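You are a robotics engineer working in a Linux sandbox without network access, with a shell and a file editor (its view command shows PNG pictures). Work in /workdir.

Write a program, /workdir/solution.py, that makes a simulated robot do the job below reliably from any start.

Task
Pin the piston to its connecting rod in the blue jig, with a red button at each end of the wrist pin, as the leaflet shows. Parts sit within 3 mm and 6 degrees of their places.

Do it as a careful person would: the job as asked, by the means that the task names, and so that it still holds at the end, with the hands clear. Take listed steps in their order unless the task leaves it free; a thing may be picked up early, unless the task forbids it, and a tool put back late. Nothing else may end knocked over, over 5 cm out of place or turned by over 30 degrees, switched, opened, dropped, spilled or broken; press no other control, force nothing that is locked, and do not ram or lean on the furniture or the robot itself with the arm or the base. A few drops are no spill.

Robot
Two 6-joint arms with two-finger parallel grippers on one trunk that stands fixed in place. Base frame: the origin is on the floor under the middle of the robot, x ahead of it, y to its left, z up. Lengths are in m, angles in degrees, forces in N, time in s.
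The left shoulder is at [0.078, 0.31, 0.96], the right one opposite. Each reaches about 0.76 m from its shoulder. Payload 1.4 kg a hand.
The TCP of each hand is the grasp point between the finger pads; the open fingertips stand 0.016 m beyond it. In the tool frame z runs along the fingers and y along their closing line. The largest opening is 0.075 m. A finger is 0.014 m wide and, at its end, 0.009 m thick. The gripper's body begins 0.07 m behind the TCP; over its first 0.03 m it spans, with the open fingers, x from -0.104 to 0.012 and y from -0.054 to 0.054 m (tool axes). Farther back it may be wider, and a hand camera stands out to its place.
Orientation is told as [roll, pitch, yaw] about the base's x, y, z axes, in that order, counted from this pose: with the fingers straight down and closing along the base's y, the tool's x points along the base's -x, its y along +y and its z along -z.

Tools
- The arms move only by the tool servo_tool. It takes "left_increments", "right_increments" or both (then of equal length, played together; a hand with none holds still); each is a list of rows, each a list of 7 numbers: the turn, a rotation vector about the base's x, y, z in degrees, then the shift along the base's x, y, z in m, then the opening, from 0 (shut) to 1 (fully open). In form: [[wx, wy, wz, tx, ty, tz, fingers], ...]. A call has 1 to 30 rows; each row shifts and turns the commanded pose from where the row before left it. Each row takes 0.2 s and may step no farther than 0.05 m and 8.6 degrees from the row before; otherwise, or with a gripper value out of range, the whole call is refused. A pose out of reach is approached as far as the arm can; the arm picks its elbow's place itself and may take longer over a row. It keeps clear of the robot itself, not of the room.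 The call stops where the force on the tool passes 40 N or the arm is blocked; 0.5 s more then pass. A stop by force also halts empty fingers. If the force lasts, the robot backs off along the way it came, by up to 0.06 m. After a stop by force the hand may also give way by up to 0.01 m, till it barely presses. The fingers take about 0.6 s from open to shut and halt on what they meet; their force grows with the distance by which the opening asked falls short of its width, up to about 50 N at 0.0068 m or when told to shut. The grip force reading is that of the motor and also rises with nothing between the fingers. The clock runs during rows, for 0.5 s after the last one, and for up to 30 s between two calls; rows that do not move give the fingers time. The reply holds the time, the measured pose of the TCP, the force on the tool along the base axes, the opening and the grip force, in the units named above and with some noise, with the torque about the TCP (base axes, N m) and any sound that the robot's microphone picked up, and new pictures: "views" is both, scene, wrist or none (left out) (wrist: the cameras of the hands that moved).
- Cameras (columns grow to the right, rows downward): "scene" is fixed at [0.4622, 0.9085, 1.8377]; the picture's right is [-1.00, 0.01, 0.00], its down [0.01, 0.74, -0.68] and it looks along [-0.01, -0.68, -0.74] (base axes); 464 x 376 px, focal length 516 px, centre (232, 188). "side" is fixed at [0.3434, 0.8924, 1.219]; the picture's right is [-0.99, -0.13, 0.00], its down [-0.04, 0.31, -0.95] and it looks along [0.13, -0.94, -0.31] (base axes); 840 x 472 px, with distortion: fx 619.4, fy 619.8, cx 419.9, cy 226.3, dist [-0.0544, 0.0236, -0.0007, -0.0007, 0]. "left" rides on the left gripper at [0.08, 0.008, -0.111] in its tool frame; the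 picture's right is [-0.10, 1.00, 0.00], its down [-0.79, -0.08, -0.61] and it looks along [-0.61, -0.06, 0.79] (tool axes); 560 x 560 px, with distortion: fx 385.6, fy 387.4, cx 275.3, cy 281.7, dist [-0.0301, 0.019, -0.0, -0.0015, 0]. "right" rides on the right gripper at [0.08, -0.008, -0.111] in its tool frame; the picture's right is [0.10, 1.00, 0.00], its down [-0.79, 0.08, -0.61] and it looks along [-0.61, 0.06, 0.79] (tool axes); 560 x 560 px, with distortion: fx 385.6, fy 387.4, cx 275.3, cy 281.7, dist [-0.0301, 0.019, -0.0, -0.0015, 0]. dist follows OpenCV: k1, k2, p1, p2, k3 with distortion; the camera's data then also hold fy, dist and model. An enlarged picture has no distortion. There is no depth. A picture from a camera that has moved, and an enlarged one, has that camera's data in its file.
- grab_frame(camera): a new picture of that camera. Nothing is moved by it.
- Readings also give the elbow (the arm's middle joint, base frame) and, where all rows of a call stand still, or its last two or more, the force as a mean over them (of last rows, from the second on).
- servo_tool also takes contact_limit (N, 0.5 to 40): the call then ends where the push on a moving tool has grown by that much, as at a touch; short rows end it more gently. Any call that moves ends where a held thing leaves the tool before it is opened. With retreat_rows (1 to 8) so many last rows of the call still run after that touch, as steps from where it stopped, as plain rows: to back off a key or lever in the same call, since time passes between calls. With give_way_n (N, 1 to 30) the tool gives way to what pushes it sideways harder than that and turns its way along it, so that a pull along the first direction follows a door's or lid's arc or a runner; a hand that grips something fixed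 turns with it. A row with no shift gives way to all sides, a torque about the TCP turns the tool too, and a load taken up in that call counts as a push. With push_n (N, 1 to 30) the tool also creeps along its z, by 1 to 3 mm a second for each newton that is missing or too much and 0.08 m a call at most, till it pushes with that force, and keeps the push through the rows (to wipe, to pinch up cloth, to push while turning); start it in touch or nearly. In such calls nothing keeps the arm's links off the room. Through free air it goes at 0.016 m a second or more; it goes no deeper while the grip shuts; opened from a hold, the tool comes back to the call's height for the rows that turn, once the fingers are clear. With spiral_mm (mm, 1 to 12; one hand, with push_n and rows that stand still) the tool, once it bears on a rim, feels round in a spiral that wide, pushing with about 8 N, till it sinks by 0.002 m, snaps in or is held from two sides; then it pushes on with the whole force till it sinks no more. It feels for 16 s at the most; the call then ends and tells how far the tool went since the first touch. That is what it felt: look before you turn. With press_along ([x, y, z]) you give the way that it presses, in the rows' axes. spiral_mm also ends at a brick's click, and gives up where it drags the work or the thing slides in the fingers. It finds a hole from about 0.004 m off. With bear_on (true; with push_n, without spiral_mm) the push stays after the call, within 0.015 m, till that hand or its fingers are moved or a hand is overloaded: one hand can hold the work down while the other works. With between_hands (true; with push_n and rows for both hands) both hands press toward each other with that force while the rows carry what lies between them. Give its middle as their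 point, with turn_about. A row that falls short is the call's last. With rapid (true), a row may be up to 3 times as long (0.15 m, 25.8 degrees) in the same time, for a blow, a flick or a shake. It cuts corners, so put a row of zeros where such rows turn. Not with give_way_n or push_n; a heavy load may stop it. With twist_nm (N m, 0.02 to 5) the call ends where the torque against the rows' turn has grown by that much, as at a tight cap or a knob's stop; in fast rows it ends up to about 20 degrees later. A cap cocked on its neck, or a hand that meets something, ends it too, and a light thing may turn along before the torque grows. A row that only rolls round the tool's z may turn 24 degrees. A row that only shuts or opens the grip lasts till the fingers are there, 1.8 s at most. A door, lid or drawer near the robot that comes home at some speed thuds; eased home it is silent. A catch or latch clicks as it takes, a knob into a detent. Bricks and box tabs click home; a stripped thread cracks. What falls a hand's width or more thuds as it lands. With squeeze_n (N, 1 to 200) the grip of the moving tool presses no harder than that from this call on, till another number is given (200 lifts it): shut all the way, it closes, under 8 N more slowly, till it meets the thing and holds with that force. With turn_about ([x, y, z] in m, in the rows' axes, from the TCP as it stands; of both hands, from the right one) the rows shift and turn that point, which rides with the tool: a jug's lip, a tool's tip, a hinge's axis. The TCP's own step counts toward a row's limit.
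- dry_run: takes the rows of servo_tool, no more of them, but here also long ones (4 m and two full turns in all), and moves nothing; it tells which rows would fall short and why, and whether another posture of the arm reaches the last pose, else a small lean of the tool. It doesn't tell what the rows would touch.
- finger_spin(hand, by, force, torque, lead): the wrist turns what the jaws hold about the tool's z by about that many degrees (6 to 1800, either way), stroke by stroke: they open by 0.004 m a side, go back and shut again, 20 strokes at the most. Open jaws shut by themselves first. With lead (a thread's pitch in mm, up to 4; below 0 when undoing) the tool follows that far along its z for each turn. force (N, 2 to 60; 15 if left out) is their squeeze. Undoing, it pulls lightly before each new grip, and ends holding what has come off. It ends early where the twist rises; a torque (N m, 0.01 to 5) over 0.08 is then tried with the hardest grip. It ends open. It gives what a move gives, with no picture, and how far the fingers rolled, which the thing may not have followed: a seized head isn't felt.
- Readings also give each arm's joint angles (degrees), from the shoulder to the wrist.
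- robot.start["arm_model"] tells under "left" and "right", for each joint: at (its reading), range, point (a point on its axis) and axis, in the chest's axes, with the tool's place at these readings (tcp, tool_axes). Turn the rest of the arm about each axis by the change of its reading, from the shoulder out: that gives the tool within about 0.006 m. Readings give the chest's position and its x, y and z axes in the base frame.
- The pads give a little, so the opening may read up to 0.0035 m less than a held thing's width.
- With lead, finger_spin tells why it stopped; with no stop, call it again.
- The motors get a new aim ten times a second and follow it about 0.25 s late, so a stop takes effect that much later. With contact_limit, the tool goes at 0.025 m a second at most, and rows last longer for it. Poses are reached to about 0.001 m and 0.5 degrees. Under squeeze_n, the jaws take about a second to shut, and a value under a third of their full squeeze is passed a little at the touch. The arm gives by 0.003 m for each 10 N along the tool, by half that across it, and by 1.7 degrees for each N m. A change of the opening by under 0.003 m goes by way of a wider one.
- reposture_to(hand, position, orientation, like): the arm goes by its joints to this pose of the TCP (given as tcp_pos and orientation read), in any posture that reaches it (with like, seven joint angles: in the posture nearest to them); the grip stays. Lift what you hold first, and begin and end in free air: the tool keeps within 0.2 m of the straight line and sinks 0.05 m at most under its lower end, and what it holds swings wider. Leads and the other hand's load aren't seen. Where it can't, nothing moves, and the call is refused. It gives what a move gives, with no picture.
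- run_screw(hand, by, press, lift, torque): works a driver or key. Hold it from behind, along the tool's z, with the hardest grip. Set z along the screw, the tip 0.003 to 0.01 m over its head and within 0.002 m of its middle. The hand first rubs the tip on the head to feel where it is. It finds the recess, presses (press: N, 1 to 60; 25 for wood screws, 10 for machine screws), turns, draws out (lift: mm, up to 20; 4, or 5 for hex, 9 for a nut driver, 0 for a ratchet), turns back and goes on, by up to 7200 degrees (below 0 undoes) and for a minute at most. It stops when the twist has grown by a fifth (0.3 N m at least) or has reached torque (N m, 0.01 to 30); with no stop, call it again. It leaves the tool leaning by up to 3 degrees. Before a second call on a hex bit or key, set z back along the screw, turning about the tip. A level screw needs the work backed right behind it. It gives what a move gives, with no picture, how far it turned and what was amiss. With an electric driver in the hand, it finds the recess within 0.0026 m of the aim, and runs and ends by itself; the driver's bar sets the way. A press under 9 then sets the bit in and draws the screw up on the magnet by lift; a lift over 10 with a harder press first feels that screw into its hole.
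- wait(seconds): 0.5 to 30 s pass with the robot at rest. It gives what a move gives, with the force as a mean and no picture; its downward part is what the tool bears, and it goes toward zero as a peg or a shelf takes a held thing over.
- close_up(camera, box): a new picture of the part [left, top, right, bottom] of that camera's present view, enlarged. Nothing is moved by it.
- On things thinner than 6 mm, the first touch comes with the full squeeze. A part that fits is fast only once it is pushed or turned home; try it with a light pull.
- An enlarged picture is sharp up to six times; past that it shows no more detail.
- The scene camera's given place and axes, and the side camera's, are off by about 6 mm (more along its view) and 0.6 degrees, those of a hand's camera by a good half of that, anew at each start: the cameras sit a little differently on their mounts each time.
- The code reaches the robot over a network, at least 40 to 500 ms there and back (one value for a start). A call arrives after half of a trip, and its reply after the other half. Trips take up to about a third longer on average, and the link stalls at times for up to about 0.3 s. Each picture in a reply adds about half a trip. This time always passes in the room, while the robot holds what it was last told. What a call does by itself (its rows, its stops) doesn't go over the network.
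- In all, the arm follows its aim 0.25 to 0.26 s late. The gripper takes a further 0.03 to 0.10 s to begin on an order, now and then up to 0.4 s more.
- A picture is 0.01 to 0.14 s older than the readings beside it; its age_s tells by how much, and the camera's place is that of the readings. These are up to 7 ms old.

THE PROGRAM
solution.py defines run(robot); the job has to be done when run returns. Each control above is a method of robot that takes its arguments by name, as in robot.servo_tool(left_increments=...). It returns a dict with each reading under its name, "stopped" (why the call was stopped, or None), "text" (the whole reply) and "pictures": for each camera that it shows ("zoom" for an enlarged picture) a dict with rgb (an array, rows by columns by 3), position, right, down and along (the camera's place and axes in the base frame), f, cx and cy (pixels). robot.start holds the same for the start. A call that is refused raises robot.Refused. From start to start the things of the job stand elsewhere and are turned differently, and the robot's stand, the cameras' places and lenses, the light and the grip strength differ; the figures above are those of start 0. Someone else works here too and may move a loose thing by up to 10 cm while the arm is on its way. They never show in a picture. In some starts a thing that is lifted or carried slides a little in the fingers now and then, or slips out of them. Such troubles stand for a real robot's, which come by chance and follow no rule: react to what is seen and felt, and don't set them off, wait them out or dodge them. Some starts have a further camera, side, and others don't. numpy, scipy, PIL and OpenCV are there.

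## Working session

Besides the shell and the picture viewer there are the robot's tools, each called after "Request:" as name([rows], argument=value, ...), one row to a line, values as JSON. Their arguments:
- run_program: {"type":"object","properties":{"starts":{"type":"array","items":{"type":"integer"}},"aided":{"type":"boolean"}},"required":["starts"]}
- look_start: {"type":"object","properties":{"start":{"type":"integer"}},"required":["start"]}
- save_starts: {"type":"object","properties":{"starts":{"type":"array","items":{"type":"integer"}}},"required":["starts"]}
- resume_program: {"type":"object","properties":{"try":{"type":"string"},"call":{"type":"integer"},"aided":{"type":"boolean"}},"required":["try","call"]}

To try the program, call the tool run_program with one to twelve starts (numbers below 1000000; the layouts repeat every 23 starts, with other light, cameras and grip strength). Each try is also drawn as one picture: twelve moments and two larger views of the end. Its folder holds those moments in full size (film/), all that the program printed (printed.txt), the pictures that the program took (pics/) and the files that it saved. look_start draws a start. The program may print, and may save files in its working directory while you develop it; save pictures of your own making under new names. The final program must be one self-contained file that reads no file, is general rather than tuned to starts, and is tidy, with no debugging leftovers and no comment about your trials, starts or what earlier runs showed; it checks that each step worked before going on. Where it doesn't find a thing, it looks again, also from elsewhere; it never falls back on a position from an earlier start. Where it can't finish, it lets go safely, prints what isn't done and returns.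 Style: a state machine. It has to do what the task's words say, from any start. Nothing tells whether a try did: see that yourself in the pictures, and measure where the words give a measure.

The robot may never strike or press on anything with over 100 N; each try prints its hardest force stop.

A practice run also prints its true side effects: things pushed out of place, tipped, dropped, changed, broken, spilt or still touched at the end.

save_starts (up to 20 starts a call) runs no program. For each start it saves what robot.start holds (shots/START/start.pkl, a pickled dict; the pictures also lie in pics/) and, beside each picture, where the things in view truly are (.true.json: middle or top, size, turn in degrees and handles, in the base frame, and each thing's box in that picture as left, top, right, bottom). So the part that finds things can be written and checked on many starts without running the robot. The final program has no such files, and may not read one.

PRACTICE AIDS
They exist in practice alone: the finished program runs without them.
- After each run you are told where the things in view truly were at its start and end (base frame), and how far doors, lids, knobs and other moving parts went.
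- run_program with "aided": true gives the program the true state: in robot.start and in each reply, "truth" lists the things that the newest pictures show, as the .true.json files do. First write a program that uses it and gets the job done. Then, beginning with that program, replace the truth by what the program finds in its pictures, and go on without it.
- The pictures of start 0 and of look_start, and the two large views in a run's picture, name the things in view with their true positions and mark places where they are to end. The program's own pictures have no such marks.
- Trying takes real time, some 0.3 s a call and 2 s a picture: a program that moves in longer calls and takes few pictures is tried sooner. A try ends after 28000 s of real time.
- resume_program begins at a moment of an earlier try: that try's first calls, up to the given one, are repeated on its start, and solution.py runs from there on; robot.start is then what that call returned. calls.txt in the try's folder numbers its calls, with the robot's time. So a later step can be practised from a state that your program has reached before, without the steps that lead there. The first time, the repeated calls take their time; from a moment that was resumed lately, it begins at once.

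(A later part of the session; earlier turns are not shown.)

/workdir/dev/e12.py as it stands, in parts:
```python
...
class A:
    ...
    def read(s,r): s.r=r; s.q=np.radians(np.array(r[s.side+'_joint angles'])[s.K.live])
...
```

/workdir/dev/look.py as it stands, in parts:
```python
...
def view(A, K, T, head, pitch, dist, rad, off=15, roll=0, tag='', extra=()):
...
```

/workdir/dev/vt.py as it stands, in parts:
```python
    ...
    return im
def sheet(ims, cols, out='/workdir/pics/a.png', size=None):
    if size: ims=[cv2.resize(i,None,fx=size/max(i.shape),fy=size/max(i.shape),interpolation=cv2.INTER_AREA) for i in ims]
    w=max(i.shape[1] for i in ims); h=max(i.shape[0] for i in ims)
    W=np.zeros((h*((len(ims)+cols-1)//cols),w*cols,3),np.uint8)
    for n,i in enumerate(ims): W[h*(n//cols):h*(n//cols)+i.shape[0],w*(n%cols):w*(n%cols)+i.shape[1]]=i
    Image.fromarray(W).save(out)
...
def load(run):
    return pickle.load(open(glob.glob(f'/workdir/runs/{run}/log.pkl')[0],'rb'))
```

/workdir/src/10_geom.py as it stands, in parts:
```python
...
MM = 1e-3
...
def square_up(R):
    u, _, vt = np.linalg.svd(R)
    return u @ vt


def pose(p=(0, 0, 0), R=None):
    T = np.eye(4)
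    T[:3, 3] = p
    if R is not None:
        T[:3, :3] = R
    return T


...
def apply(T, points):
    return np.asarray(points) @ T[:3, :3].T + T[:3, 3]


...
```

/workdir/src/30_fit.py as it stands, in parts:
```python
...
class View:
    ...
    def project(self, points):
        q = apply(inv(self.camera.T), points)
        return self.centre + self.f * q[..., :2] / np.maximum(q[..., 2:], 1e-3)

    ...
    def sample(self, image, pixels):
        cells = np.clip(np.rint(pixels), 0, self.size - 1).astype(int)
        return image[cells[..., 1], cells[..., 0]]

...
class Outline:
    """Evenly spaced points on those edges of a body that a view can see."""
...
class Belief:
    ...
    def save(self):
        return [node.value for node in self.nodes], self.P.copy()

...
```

View /workdir/start0/pics/000_scene.png

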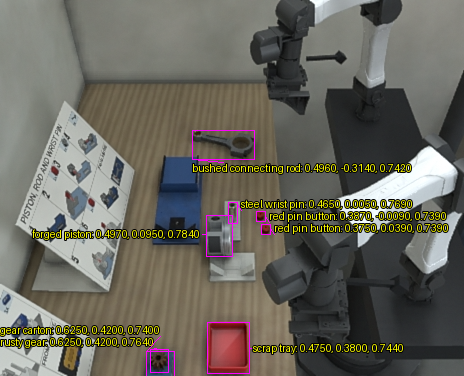

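View /workdir/start0/pics/000_side.png

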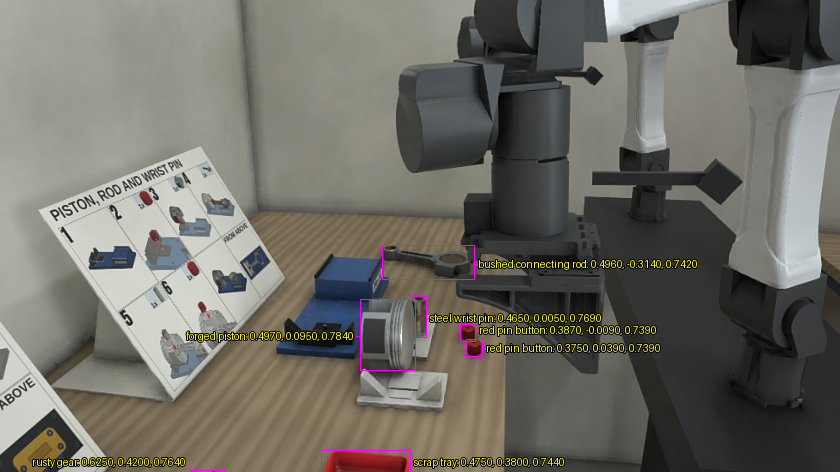

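```bash
cd /workdir && cat dev/e5.py; ls runs/007_start19/pics | head -80; cat dev/t21.py; cat dev/t8.py
```

```text
def run(robot):
    L, R = Arm(robot,'left'), Arm(robot,'right'); KL, KR = Kin(robot.start,'left'), Kin(robot.start,'right')
    st = robot.start
    bs=[t for t in truth(st,'button') if t['tilt']>80]; b=np.array(bs[0]['centre'])
    R.go([0.3,-0.4,0.97], rpy(0,-10,0))
    L.go([0.3,0.4,0.97], rpy(0,-10,0))
    view(L, KL, b, -95, -30, 0.27, 0.03, off=20, tag='button')
    view(L, KL, b, 80, -15, 0.27, 0.03, off=25, tag='button')
    view(L, KL, b, -10, -10, 0.27, 0.03, off=20, tag='button')
    P=np.array([0.42,0.16,0.93])
    L.go(P, rpy(0,0,0))
    def peek(tag):
        r=R.shot(tag); pic=r['pictures']['right']
        for T,rr in ((P+[0,0,0.06],0.14),(P+[0,0,0.02],0.065)):
            u,v=proj(pic,T)[0]; h=pic['f']*rr/np.linalg.norm(T-pic['position'])
            u = np.clip(u, h, 560-h); v = np.clip(v, h, 560-h)
            LOG.append((tag+'z',(R.r),robot.close_up(camera='right',box=[int(u-h),int(v-h),int(u+h),int(v+h)])))
    R.go([0.40,-0.25,1.03], rpy(0,-50,60))
    R.go([0.42,-0.17,1.03], rpy(0,-72,88)); peek('grip')
    L.go(P, rpy(0,0,-45)); R.go(R.cp); peek('grip')
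    L.go(P, rpy(0,0,-90)); R.go(R.cp); peek('grip')
    L.go(P, rpy(0,0,-90), g=0.3, hold=6); R.go(R.cp); peek('grip')
    L.go(P, rpy(0,0,0), g=0.3, hold=6);L.go(P, rpy(0,0,90), g=0.3, hold=6); R.go(R.cp); peek('grip')
    L.go(P, rpy(0,0,0), g=1, hold=6)
    for g in (1,0.6,0.3,0):
        L.go(P, g=g, hold=6); L.shot('self', [(150,180,410,440)]); print(g, L.w, L.r['left_grasp_force'])
    dump()
000_left.json
000_left.png
000_right.json
000_right.png
000_scene.json
000_scene.png
000_side.json
000_side.png
004_zoom.json
004_zoom.png
005_zoom.json
005_zoom.png
006_zoom.json
006_zoom.png
007_zoom.json
007_zoom.png
009_left.json
009_left.png
010_zoom.json
010_zoom.png
013_left.json
013_left.png
014_zoom.json
014_zoom.png
016_left.json
016_left.png
017_zoom.json
017_zoom.png
021_right.json
021_right.png
022_zoom.json
022_zoom.png
023_zoom.json
023_zoom.png
026_right.json
026_right.png
027_zoom.json
027_zoom.png
028_zoom.json
028_zoom.png
030_right.json
030_right.png
031_zoom.json
031_zoom.png
032_zoom.json
032_zoom.png
035_right.json
035_right.png
036_zoom.json
036_zoom.png
038_right.json
038_right.png
039_zoom.json
039_zoom.png
042_right.json
042_right.png
043_zoom.json
043_zoom.png
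045_right.json
045_right.png
046_zoom.json
046_zoom.png
049_right.json
049_right.png
050_zoom.json
050_zoom.png
052_right.json
052_right.png
053_zoom.json
053_zoom.png
058_right.json
058_right.png
061_right.json
061_right.png
063_right.json
063_right.png
064_left.json
064_left.png
066_left.json
066_left.png
exec(open('/workdir/dev/vt.py').read())
ims=[]
for f in sorted(glob.glob('/workdir/runs/01[45]_*/log.pkl')):
    st,shots,LL,RL=pickle.load(open(f,'rb')); out=[]
    for s in shots[-8:][3::4]:
        im=cv2.GaussianBlur(s[-1]['pictures'][s[0]]['rgb'].astype(np.float32),(0,0),1.2); L=np.log(im+8)
        a,b=L[...,0]-L[...,1],L[...,1]-L[...,2]; m=(a>0.03)&(a<0.4)&(b>0.1)&(b<0.6); m[230:]=False
        out.append(f'wood {np.median(a[m]):.2f} {np.median(b[m]):.2f} v{np.median(im[...,1][m]):.0f} grip {np.median(a[480:,200:360]):.2f} {np.median(b[480:,200:360]):.2f} v{np.median(im[480:,200:360,1]):.0f}')
        if s[0]=='left' and len(ims)<8:
            wa,wb=np.median(a[m]),np.median(b[m]); ims.append(np.uint8(im[:330][::-1,::-1])); ims.append(np.uint8(np.clip(np.dstack([128+400*(a-wa),128+0*a,128-400*(b-wb)]),0,255))[:330][::-1,::-1])
    print(f[14:26],*out,sep=' | ')
sheet(ims,4,size=460)
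exec(open('/workdir/dev/vt.py').read()); exec(open('/workdir/dev/pm.py').read())
items=[]; M={'left':[],'right':[]}
sts=[pickle.load(open(f'/workdir/shots/{s}/start.pkl','rb')) for s in range(26)]
for st in sts:
    for side in M: M[side].append(inv(handpose(st,side))@campose(st['pictures'][side]))
for side in M:
    d=np.array([gap(M[side][0],m) for m in M[side]])*[1e3,1e3,1e3,57.3,57.3,57.3]; print(side,M[side][0][:3].round(4).tolist(),d.mean(0),d.std(0),np.std([st['pictures'][side]['f'] for st in sts]),moved(M[side][0],d.mean(0)/[1e3,1e3,1e3,57.3,57.3,57.3])[:3].round(4).tolist())
def add(views,T,w,cov,n,sh,tag):
    WIDTH[0]=w*1e3; S=fingers(**FING); best=(-1,); rng=np.random.default_rng(0)
    for i in range(n):
        b=Node(moved(T,rng.normal(0,sh*MM,3)),cov,S); o=fit([(views[0],b)],[b],reaches=(20,10,5)); a=o[0].agreement()
        if a>best[0]: best=(a,b)
    items.append(dict(views=views,body=best[1],w=w*1e3,T=T,cov=cov,tag=tag))
for st in sts:
    for side in M:
        p=st['pictures'][side]; add([View(p,Node(inv(handpose(st,side))@campose(p),None))],pose(),st[side+'_width'],spread(3,0.3),4,2,side)
log=load('008_start7')
for g in groups(log,['self']):
    g[0].camera.local=inv(handpose(g[0].rd,'left'))@g[0].camera.local; add(g,pose(),g[0].rd['left_width'],spread(3,0.3),6,2,'self')
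for g in groups(log,['grip']): add(g[1:],handpose(g[0].rd,'left'),g[0].rd['left_width'],spread(10,3),30,7,'grip')
keys=[k for k in FING]
for reach in (10,8,6,5,4,4,3,3,3,3):
    H=np.eye(len(keys))/4; gg=np.zeros(len(keys)); ag=[]
    for it in items:
        WIDTH[0]=it['w']; S=fingers(**FING); body=it['body']; body.shape=S; body.cov=it['cov']
        outs=fit([(v,body) for v in it['views']],[body],reaches=(reach,),spacing=3)
        dS=[]
        for k in keys:
            S2=fingers(**{**FING,k:FING[k]+0.01}); dS.append(((S2.a-S.a)/0.01,(S2.b-S.b)/0.01))
        A=np.zeros((6+len(keys),)*2); b=np.zeros(6+len(keys)); A[:6,:6]=np.linalg.inv(it['cov'])*10; b[:6]=A[:6,:6]@gap(body.local,it['T'])
        for o in outs:
            w,miss,wt,slope=o.misfit(max(1.0,reach*0.4)); J=node_slopes(o,w,slope,{body:0}); sl=slope@body.T[:3,:3]
            Jd=np.stack([((da[o.edge]*(1-o.part[:,None])+db[o.edge]*o.part[:,None])*sl).sum(1) for da,db in dS],1)
            J=np.hstack([J,Jd]); A+=J.T@(J*wt[:,None]); b+=J.T@(wt*miss); ag.append(o.agreement())
        K=np.linalg.solve(A[:6,:6],np.c_[A[:6,6:],b[:6]]); H+=A[6:,6:]-A[6:,:6]@K[:,:-1]; gg+=b[6:]-A[6:,:6]@K[:,-1]; it['K']=K
    stp=np.linalg.solve(H,gg)
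    for k,d in zip(keys,stp): FING[k]+=d
    for it in items: it['body'].local=moved(it['body'].local,it['K'][:,-1]-it['K'][:,:-1]@stp)
print(np.round(np.mean(ag),2),np.round(np.min(ag),2),{k:round(float(v),1) for k,v in FING.items()})
for tag in ('left','right','self'):
    d=np.array([gap(it['T'],it['body'].T) for it in items if it['tag']==tag])*[1e3,1e3,1e3,57.3,57.3,57.3]; print(tag,d.mean(0),d.std(0))
print([gap(it['T'],it['body'].T)[:3]*1e3 for it in items if it['tag']=='self']); savedims()
#sheet([draw(it['views'][-1],[it['body']]) for it in (items[4],items[53],items[54],items[56],items[57],items[59])],3)
```

```bash
cd /workdir && cat > dev/v.py <<'EOF'
import pickle, glob, json, sys, time, os
from PIL import Image
for _f in sorted(glob.glob('/workdir/src/[0-9]*.py')):
    exec(compile(open(_f).read(), _f, 'exec'))
np.set_printoptions(precision=3, suppress=True, linewidth=170)
U6=np.array([1e3,1e3,1e3,57.3,57.3,57.3])
def campose(pic):
    return pose(pic['position'],square_up(np.c_[pic['right'],pic['down'],pic['along']]))
def draw(view, bodies, screens=(), k=1.0, col=(0,255,0), crop=None, im=None):
    if im is None: im=cv2.resize(view.rgb,None,fx=k,fy=k,interpolation=cv2.INTER_CUBIC)
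    for b in bodies:
        o=Outline(view,b,screens,1500)
        for u in (o.pixels+0.5)*k-0.5: im[int(round(u[1])),int(round(u[0]))]=col
    return im
def sheet(ims, cols, out='/workdir/pics/a.png', size=None):
    if size: ims=[cv2.resize(i,None,fx=size/max(i.shape),fy=size/max(i.shape),interpolation=cv2.INTER_AREA) for i in ims]
    w=max(i.shape[1] for i in ims); h=max(i.shape[0] for i in ims)
    W=np.zeros((h*((len(ims)+cols-1)//cols),w*cols,3),np.uint8)
    for n,i in enumerate(ims): W[h*(n//cols):h*(n//cols)+i.shape[0],w*(n%cols):w*(n%cols)+i.shape[1]]=i
    Image.fromarray(W).save(out)
def grid(view, k=1.6, step=50):
    im=cv2.resize(view.rgb,None,fx=k,fy=k,interpolation=cv2.INTER_CUBIC)
    for u in range(0,view.size[0],step):
        for v in range(0,view.size[1],step): cv2.drawMarker(im,(int(u*k),int(v*k)),(255,255,0),0,5)
        cv2.putText(im,str(u),(int(u*k),12),0,0.4,(255,255,0))
    for v in range(0,view.size[1],step): cv2.putText(im,str(v),(0,int(v*k)),0,0.4,(255,255,0))
    return im
def ortho(view, T, x0,x1,y0,y1,z,res=0.25):
    xs,ys=np.meshgrid(np.arange(x0,x1,res),np.arange(y1,y0,-res))
    im=view.sample(view.rgb,view.project(apply(T,np.stack([xs,ys,0*xs+z],-1)*MM))).copy()
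    for x in range(int(np.ceil(x0/10))*10,int(x1),10):
        for y in range(int(np.ceil(y0/10))*10,int(y1),10): cv2.drawMarker(im,(int((x-x0)/res),int((y1-y)/res)),(255,255,0),0,3)
        if x%20==0: cv2.putText(im,str(x),(int((x-x0)/res),10),0,0.35,(255,255,0))
    for y in range(int(np.ceil(y0/20))*20,int(y1),20): cv2.putText(im,str(y),(0,int((y1-y)/res)),0,0.35,(255,255,0))
    return im
def load(run):
    return pickle.load(open(glob.glob(f'/workdir/runs/{run}/log.pkl')[0],'rb'))
EOF
cat > dev/u1.py <<'EOF'
exec(open('/workdir/dev/v.py').read())
for run in ('007_start19','007_start11'):
    log=load(run); print(run,[(i,t) for i,(t,rd,r) in enumerate(log)])
EOF
python3 dev/u1.py; cat dev/t7.py dev/t6.py
```

```text
007_start19 [(0, 'jigscene'), (1, 'pegscene'), (2, 'jigside'), (3, 'pegside'), (4, 'cradle'), (5, 'cradlez'), (6, 'cradle'), (7, 'cradlez'), (8, 'strip'), (9, 'stripz'), (10, 'jig'), (11, 'jigz'), (12, 'jigz'), (13, 'jig'), (14, 'jigz'), (15, 'jigz'), (16, 'jig'), (17, 'jigz'), (18, 'jigz'), (19, 'rod'), (20, 'rodz'), (21, 'rod'), (22, 'rodz'), (23, 'rod'), (24, 'rodz'), (25, 'rod'), (26, 'rodz'), (27, 'pin'), (28, 'pinz'), (29, 'button'), (30, 'buttonz'), (31, 'grip'), (32, 'grip'), (33, 'grip'), (34, 'self'), (35, 'self')]
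007_start11 [(0, 'jigscene'), (1, 'pegscene'), (2, 'jigside'), (3, 'pegside'), (4, 'jig'), (5, 'jigz'), (6, 'jigz'), (7, 'cradle'), (8, 'cradlez'), (9, 'cradle'), (10, 'cradlez'), (11, 'strip'), (12, 'stripz'), (13, 'jig'), (14, 'jigz'), (15, 'jigz'), (16, 'jig'), (17, 'jigz'), (18, 'jigz'), (19, 'jig'), (20, 'jigz'), (21, 'jigz'), (22, 'rod'), (23, 'rodz'), (24, 'rod'), (25, 'rodz'), (26, 'rod'), (27, 'rodz'), (28, 'rod'), (29, 'rodz'), (30, 'pin'), (31, 'pinz'), (32, 'button'), (33, 'buttonz'), (34, 'grip'), (35, 'grip'), (36, 'grip'), (37, 'self'), (38, 'self')]
exec(open('/workdir/dev/vt.py').read()); exec(open('/workdir/dev/pm.py').read())
def handpose(r,side): return pose(r[side+'_tcp_pos'],Rotation.from_euler('xyz',r[side+'_orientation'],degrees=True).as_matrix()@np.diag([-1.,1,-1]))
gs=groups(load('008_start7'),['grip'])
ims=[]
g=gs[0]; T=handpose(g[0].rd,'left')
F=T@pose(R=np.c_[X,Z,-Y])   # plane coords: x, z
ims.append(ortho(g[1],F,-130,110,-200,30,37.5,0.33)); ims.append(ortho(g[1],F,-130,110,-200,30,0,0.33))
g=gs[3]; T=handpose(g[0].rd,'left'); F=T@pose(R=np.c_[Y,Z,X])
ims.append(ortho(g[1],F,-70,70,-200,30,0,0.33))
sheet([np.hstack(ims)],1)
exec(open('/workdir/dev/vt.py').read()); exec(open('/workdir/dev/pm.py').read())
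items=pickle.load(open('/workdir/dev/items_jig.pkl','rb'))
items=[it for n,it in enumerate(items) if n not in (9,18)]
for r in (10,7,5,3): fitdims('jig',items,fixed=('w','r','sr','br'),reach=r,rounds=2)
pickle.dump(items,open('/workdir/dev/items_jig2.pkl','wb'))
ims=[draw(items[11][0][1],[items[11][1]],k=1.1), draw(items[5][0][1],[items[5][1]],k=1.1)]
for name,tag,cases in (('rod','rod',(('007_start19',pose([0.394,-0.337,0.742])@pose([-0.0835,0,0])),('007_start11',pose([0.303,-0.223,0.742],turn(Z,82))@pose([-0.0835,0,0])))),
   ('pin','pin',(('007_start19',pose([0.439,0.028,0.7615])),('007_start11',pose([0.273,0.071,0.7615])))),
   ('button','button',(('007_start19',pose([0.383,-0.155,0.739])),('007_start11',pose([0.395,-0.109,0.739]))))):
    S=MODELS[name][0](**MODELS[name][1]); its=[]
    for run,T in cases:
        for g in groups(load(run),[tag]):
            b=Node(T,None,S); a=grab(g,b,60); print(name,round(a,2),end='; '); its.append((g,b))
    pickle.dump(its,open(f'/workdir/dev/items_{name}.pkl','wb'))
    for r in (8,5,3): fitdims(name,its,fixed=dict(rod=('L','nx','nw','nr','eb'),pin=('h',),button=('h',))[name],reach=r,rounds=2)
    ims+=[draw(g[-1],[b],k=1.1) for g,b in (its[1:3] if name=='rod' else its[:1])]
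savedims(); sheet(ims,3)
```

```bash
cd /workdir && cat > dev/u1.py <<'EOF'
exec(open('/workdir/dev/v.py').read())
a=load('007_start19'); b=load('007_start11')
P=lambda e:list(e[2]['pictures'].values())[0]['rgb'][::-1,::-1]
sheet([P(a[5]),P(a[7]),P(a[9]),P(b[8]),P(b[10]),P(b[12])],3,size=540)
EOF
python3 dev/u1.py
```

```text
(no output)
```

View /workdir/pics/a.png

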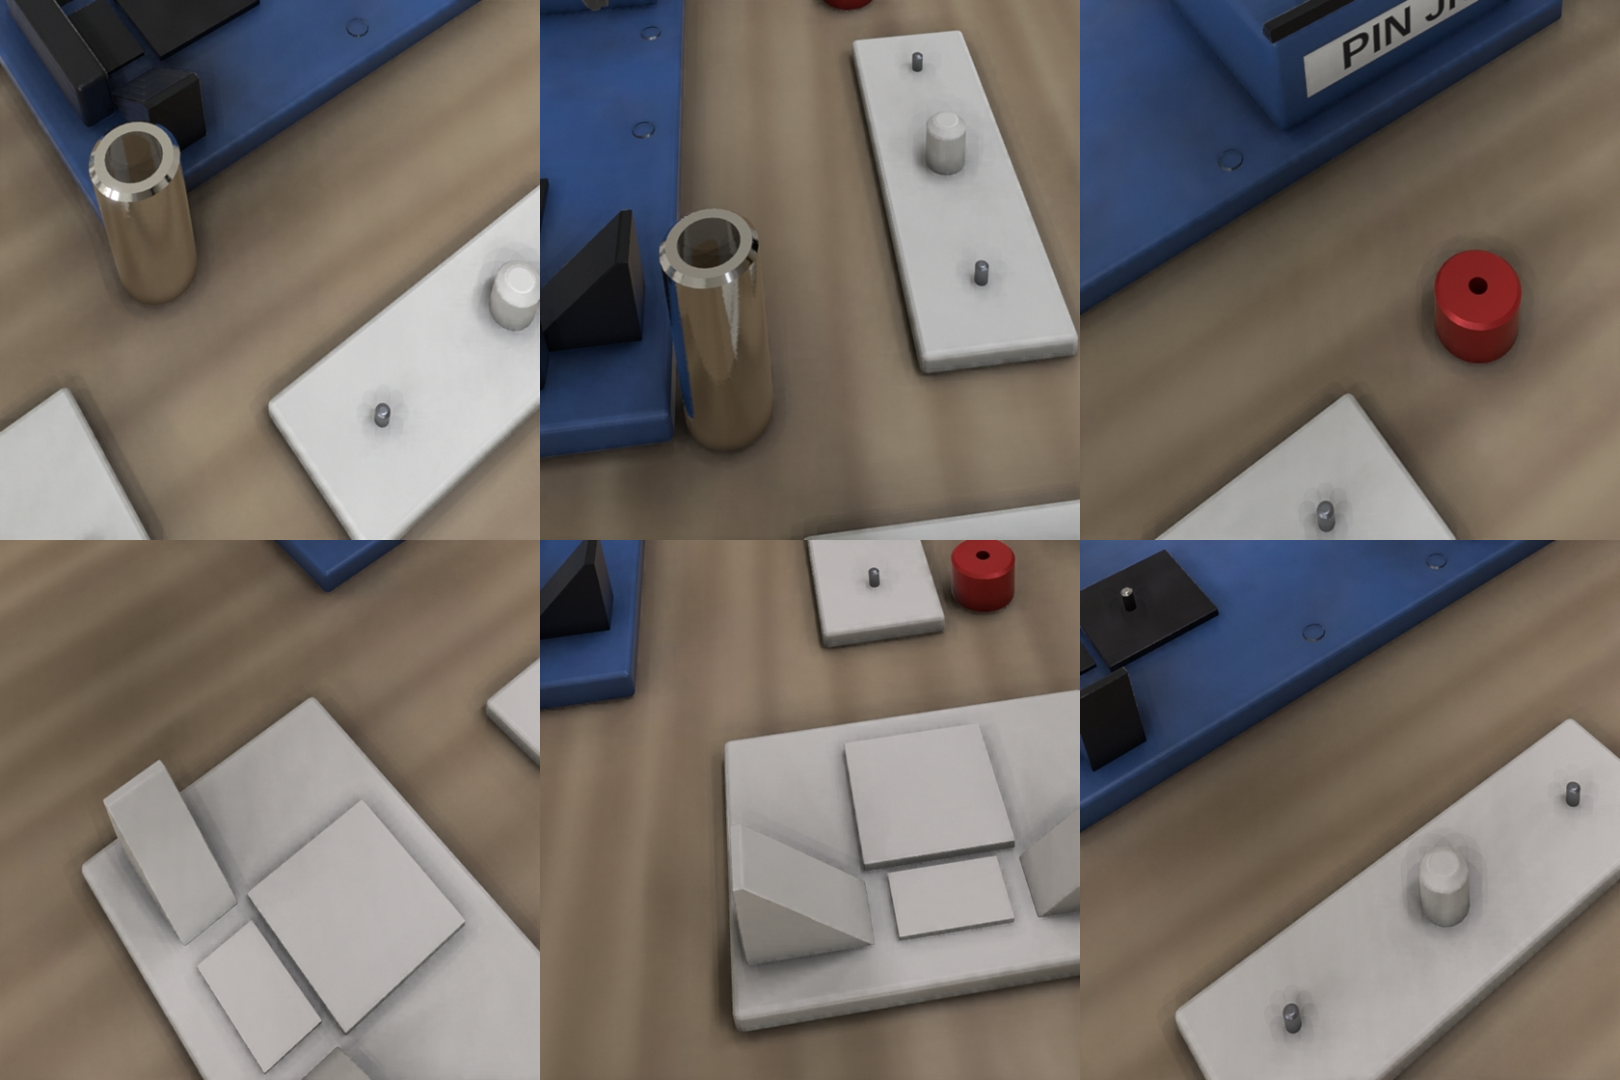

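```bash
cd /workdir && cat > dev/u1.py <<'EOF'
exec(open('/workdir/dev/v.py').read())
a=load('007_start19'); b=load('007_start11')
P=lambda e:list(e[2]['pictures'].values())[0]['rgb'][::-1,::-1]
sheet([P(a[20]),P(a[22]),P(a[26]),P(b[23]),P(b[25]),P(b[29])],3,size=540)
EOF
python3 dev/u1.py
```

```text
(no output)
```

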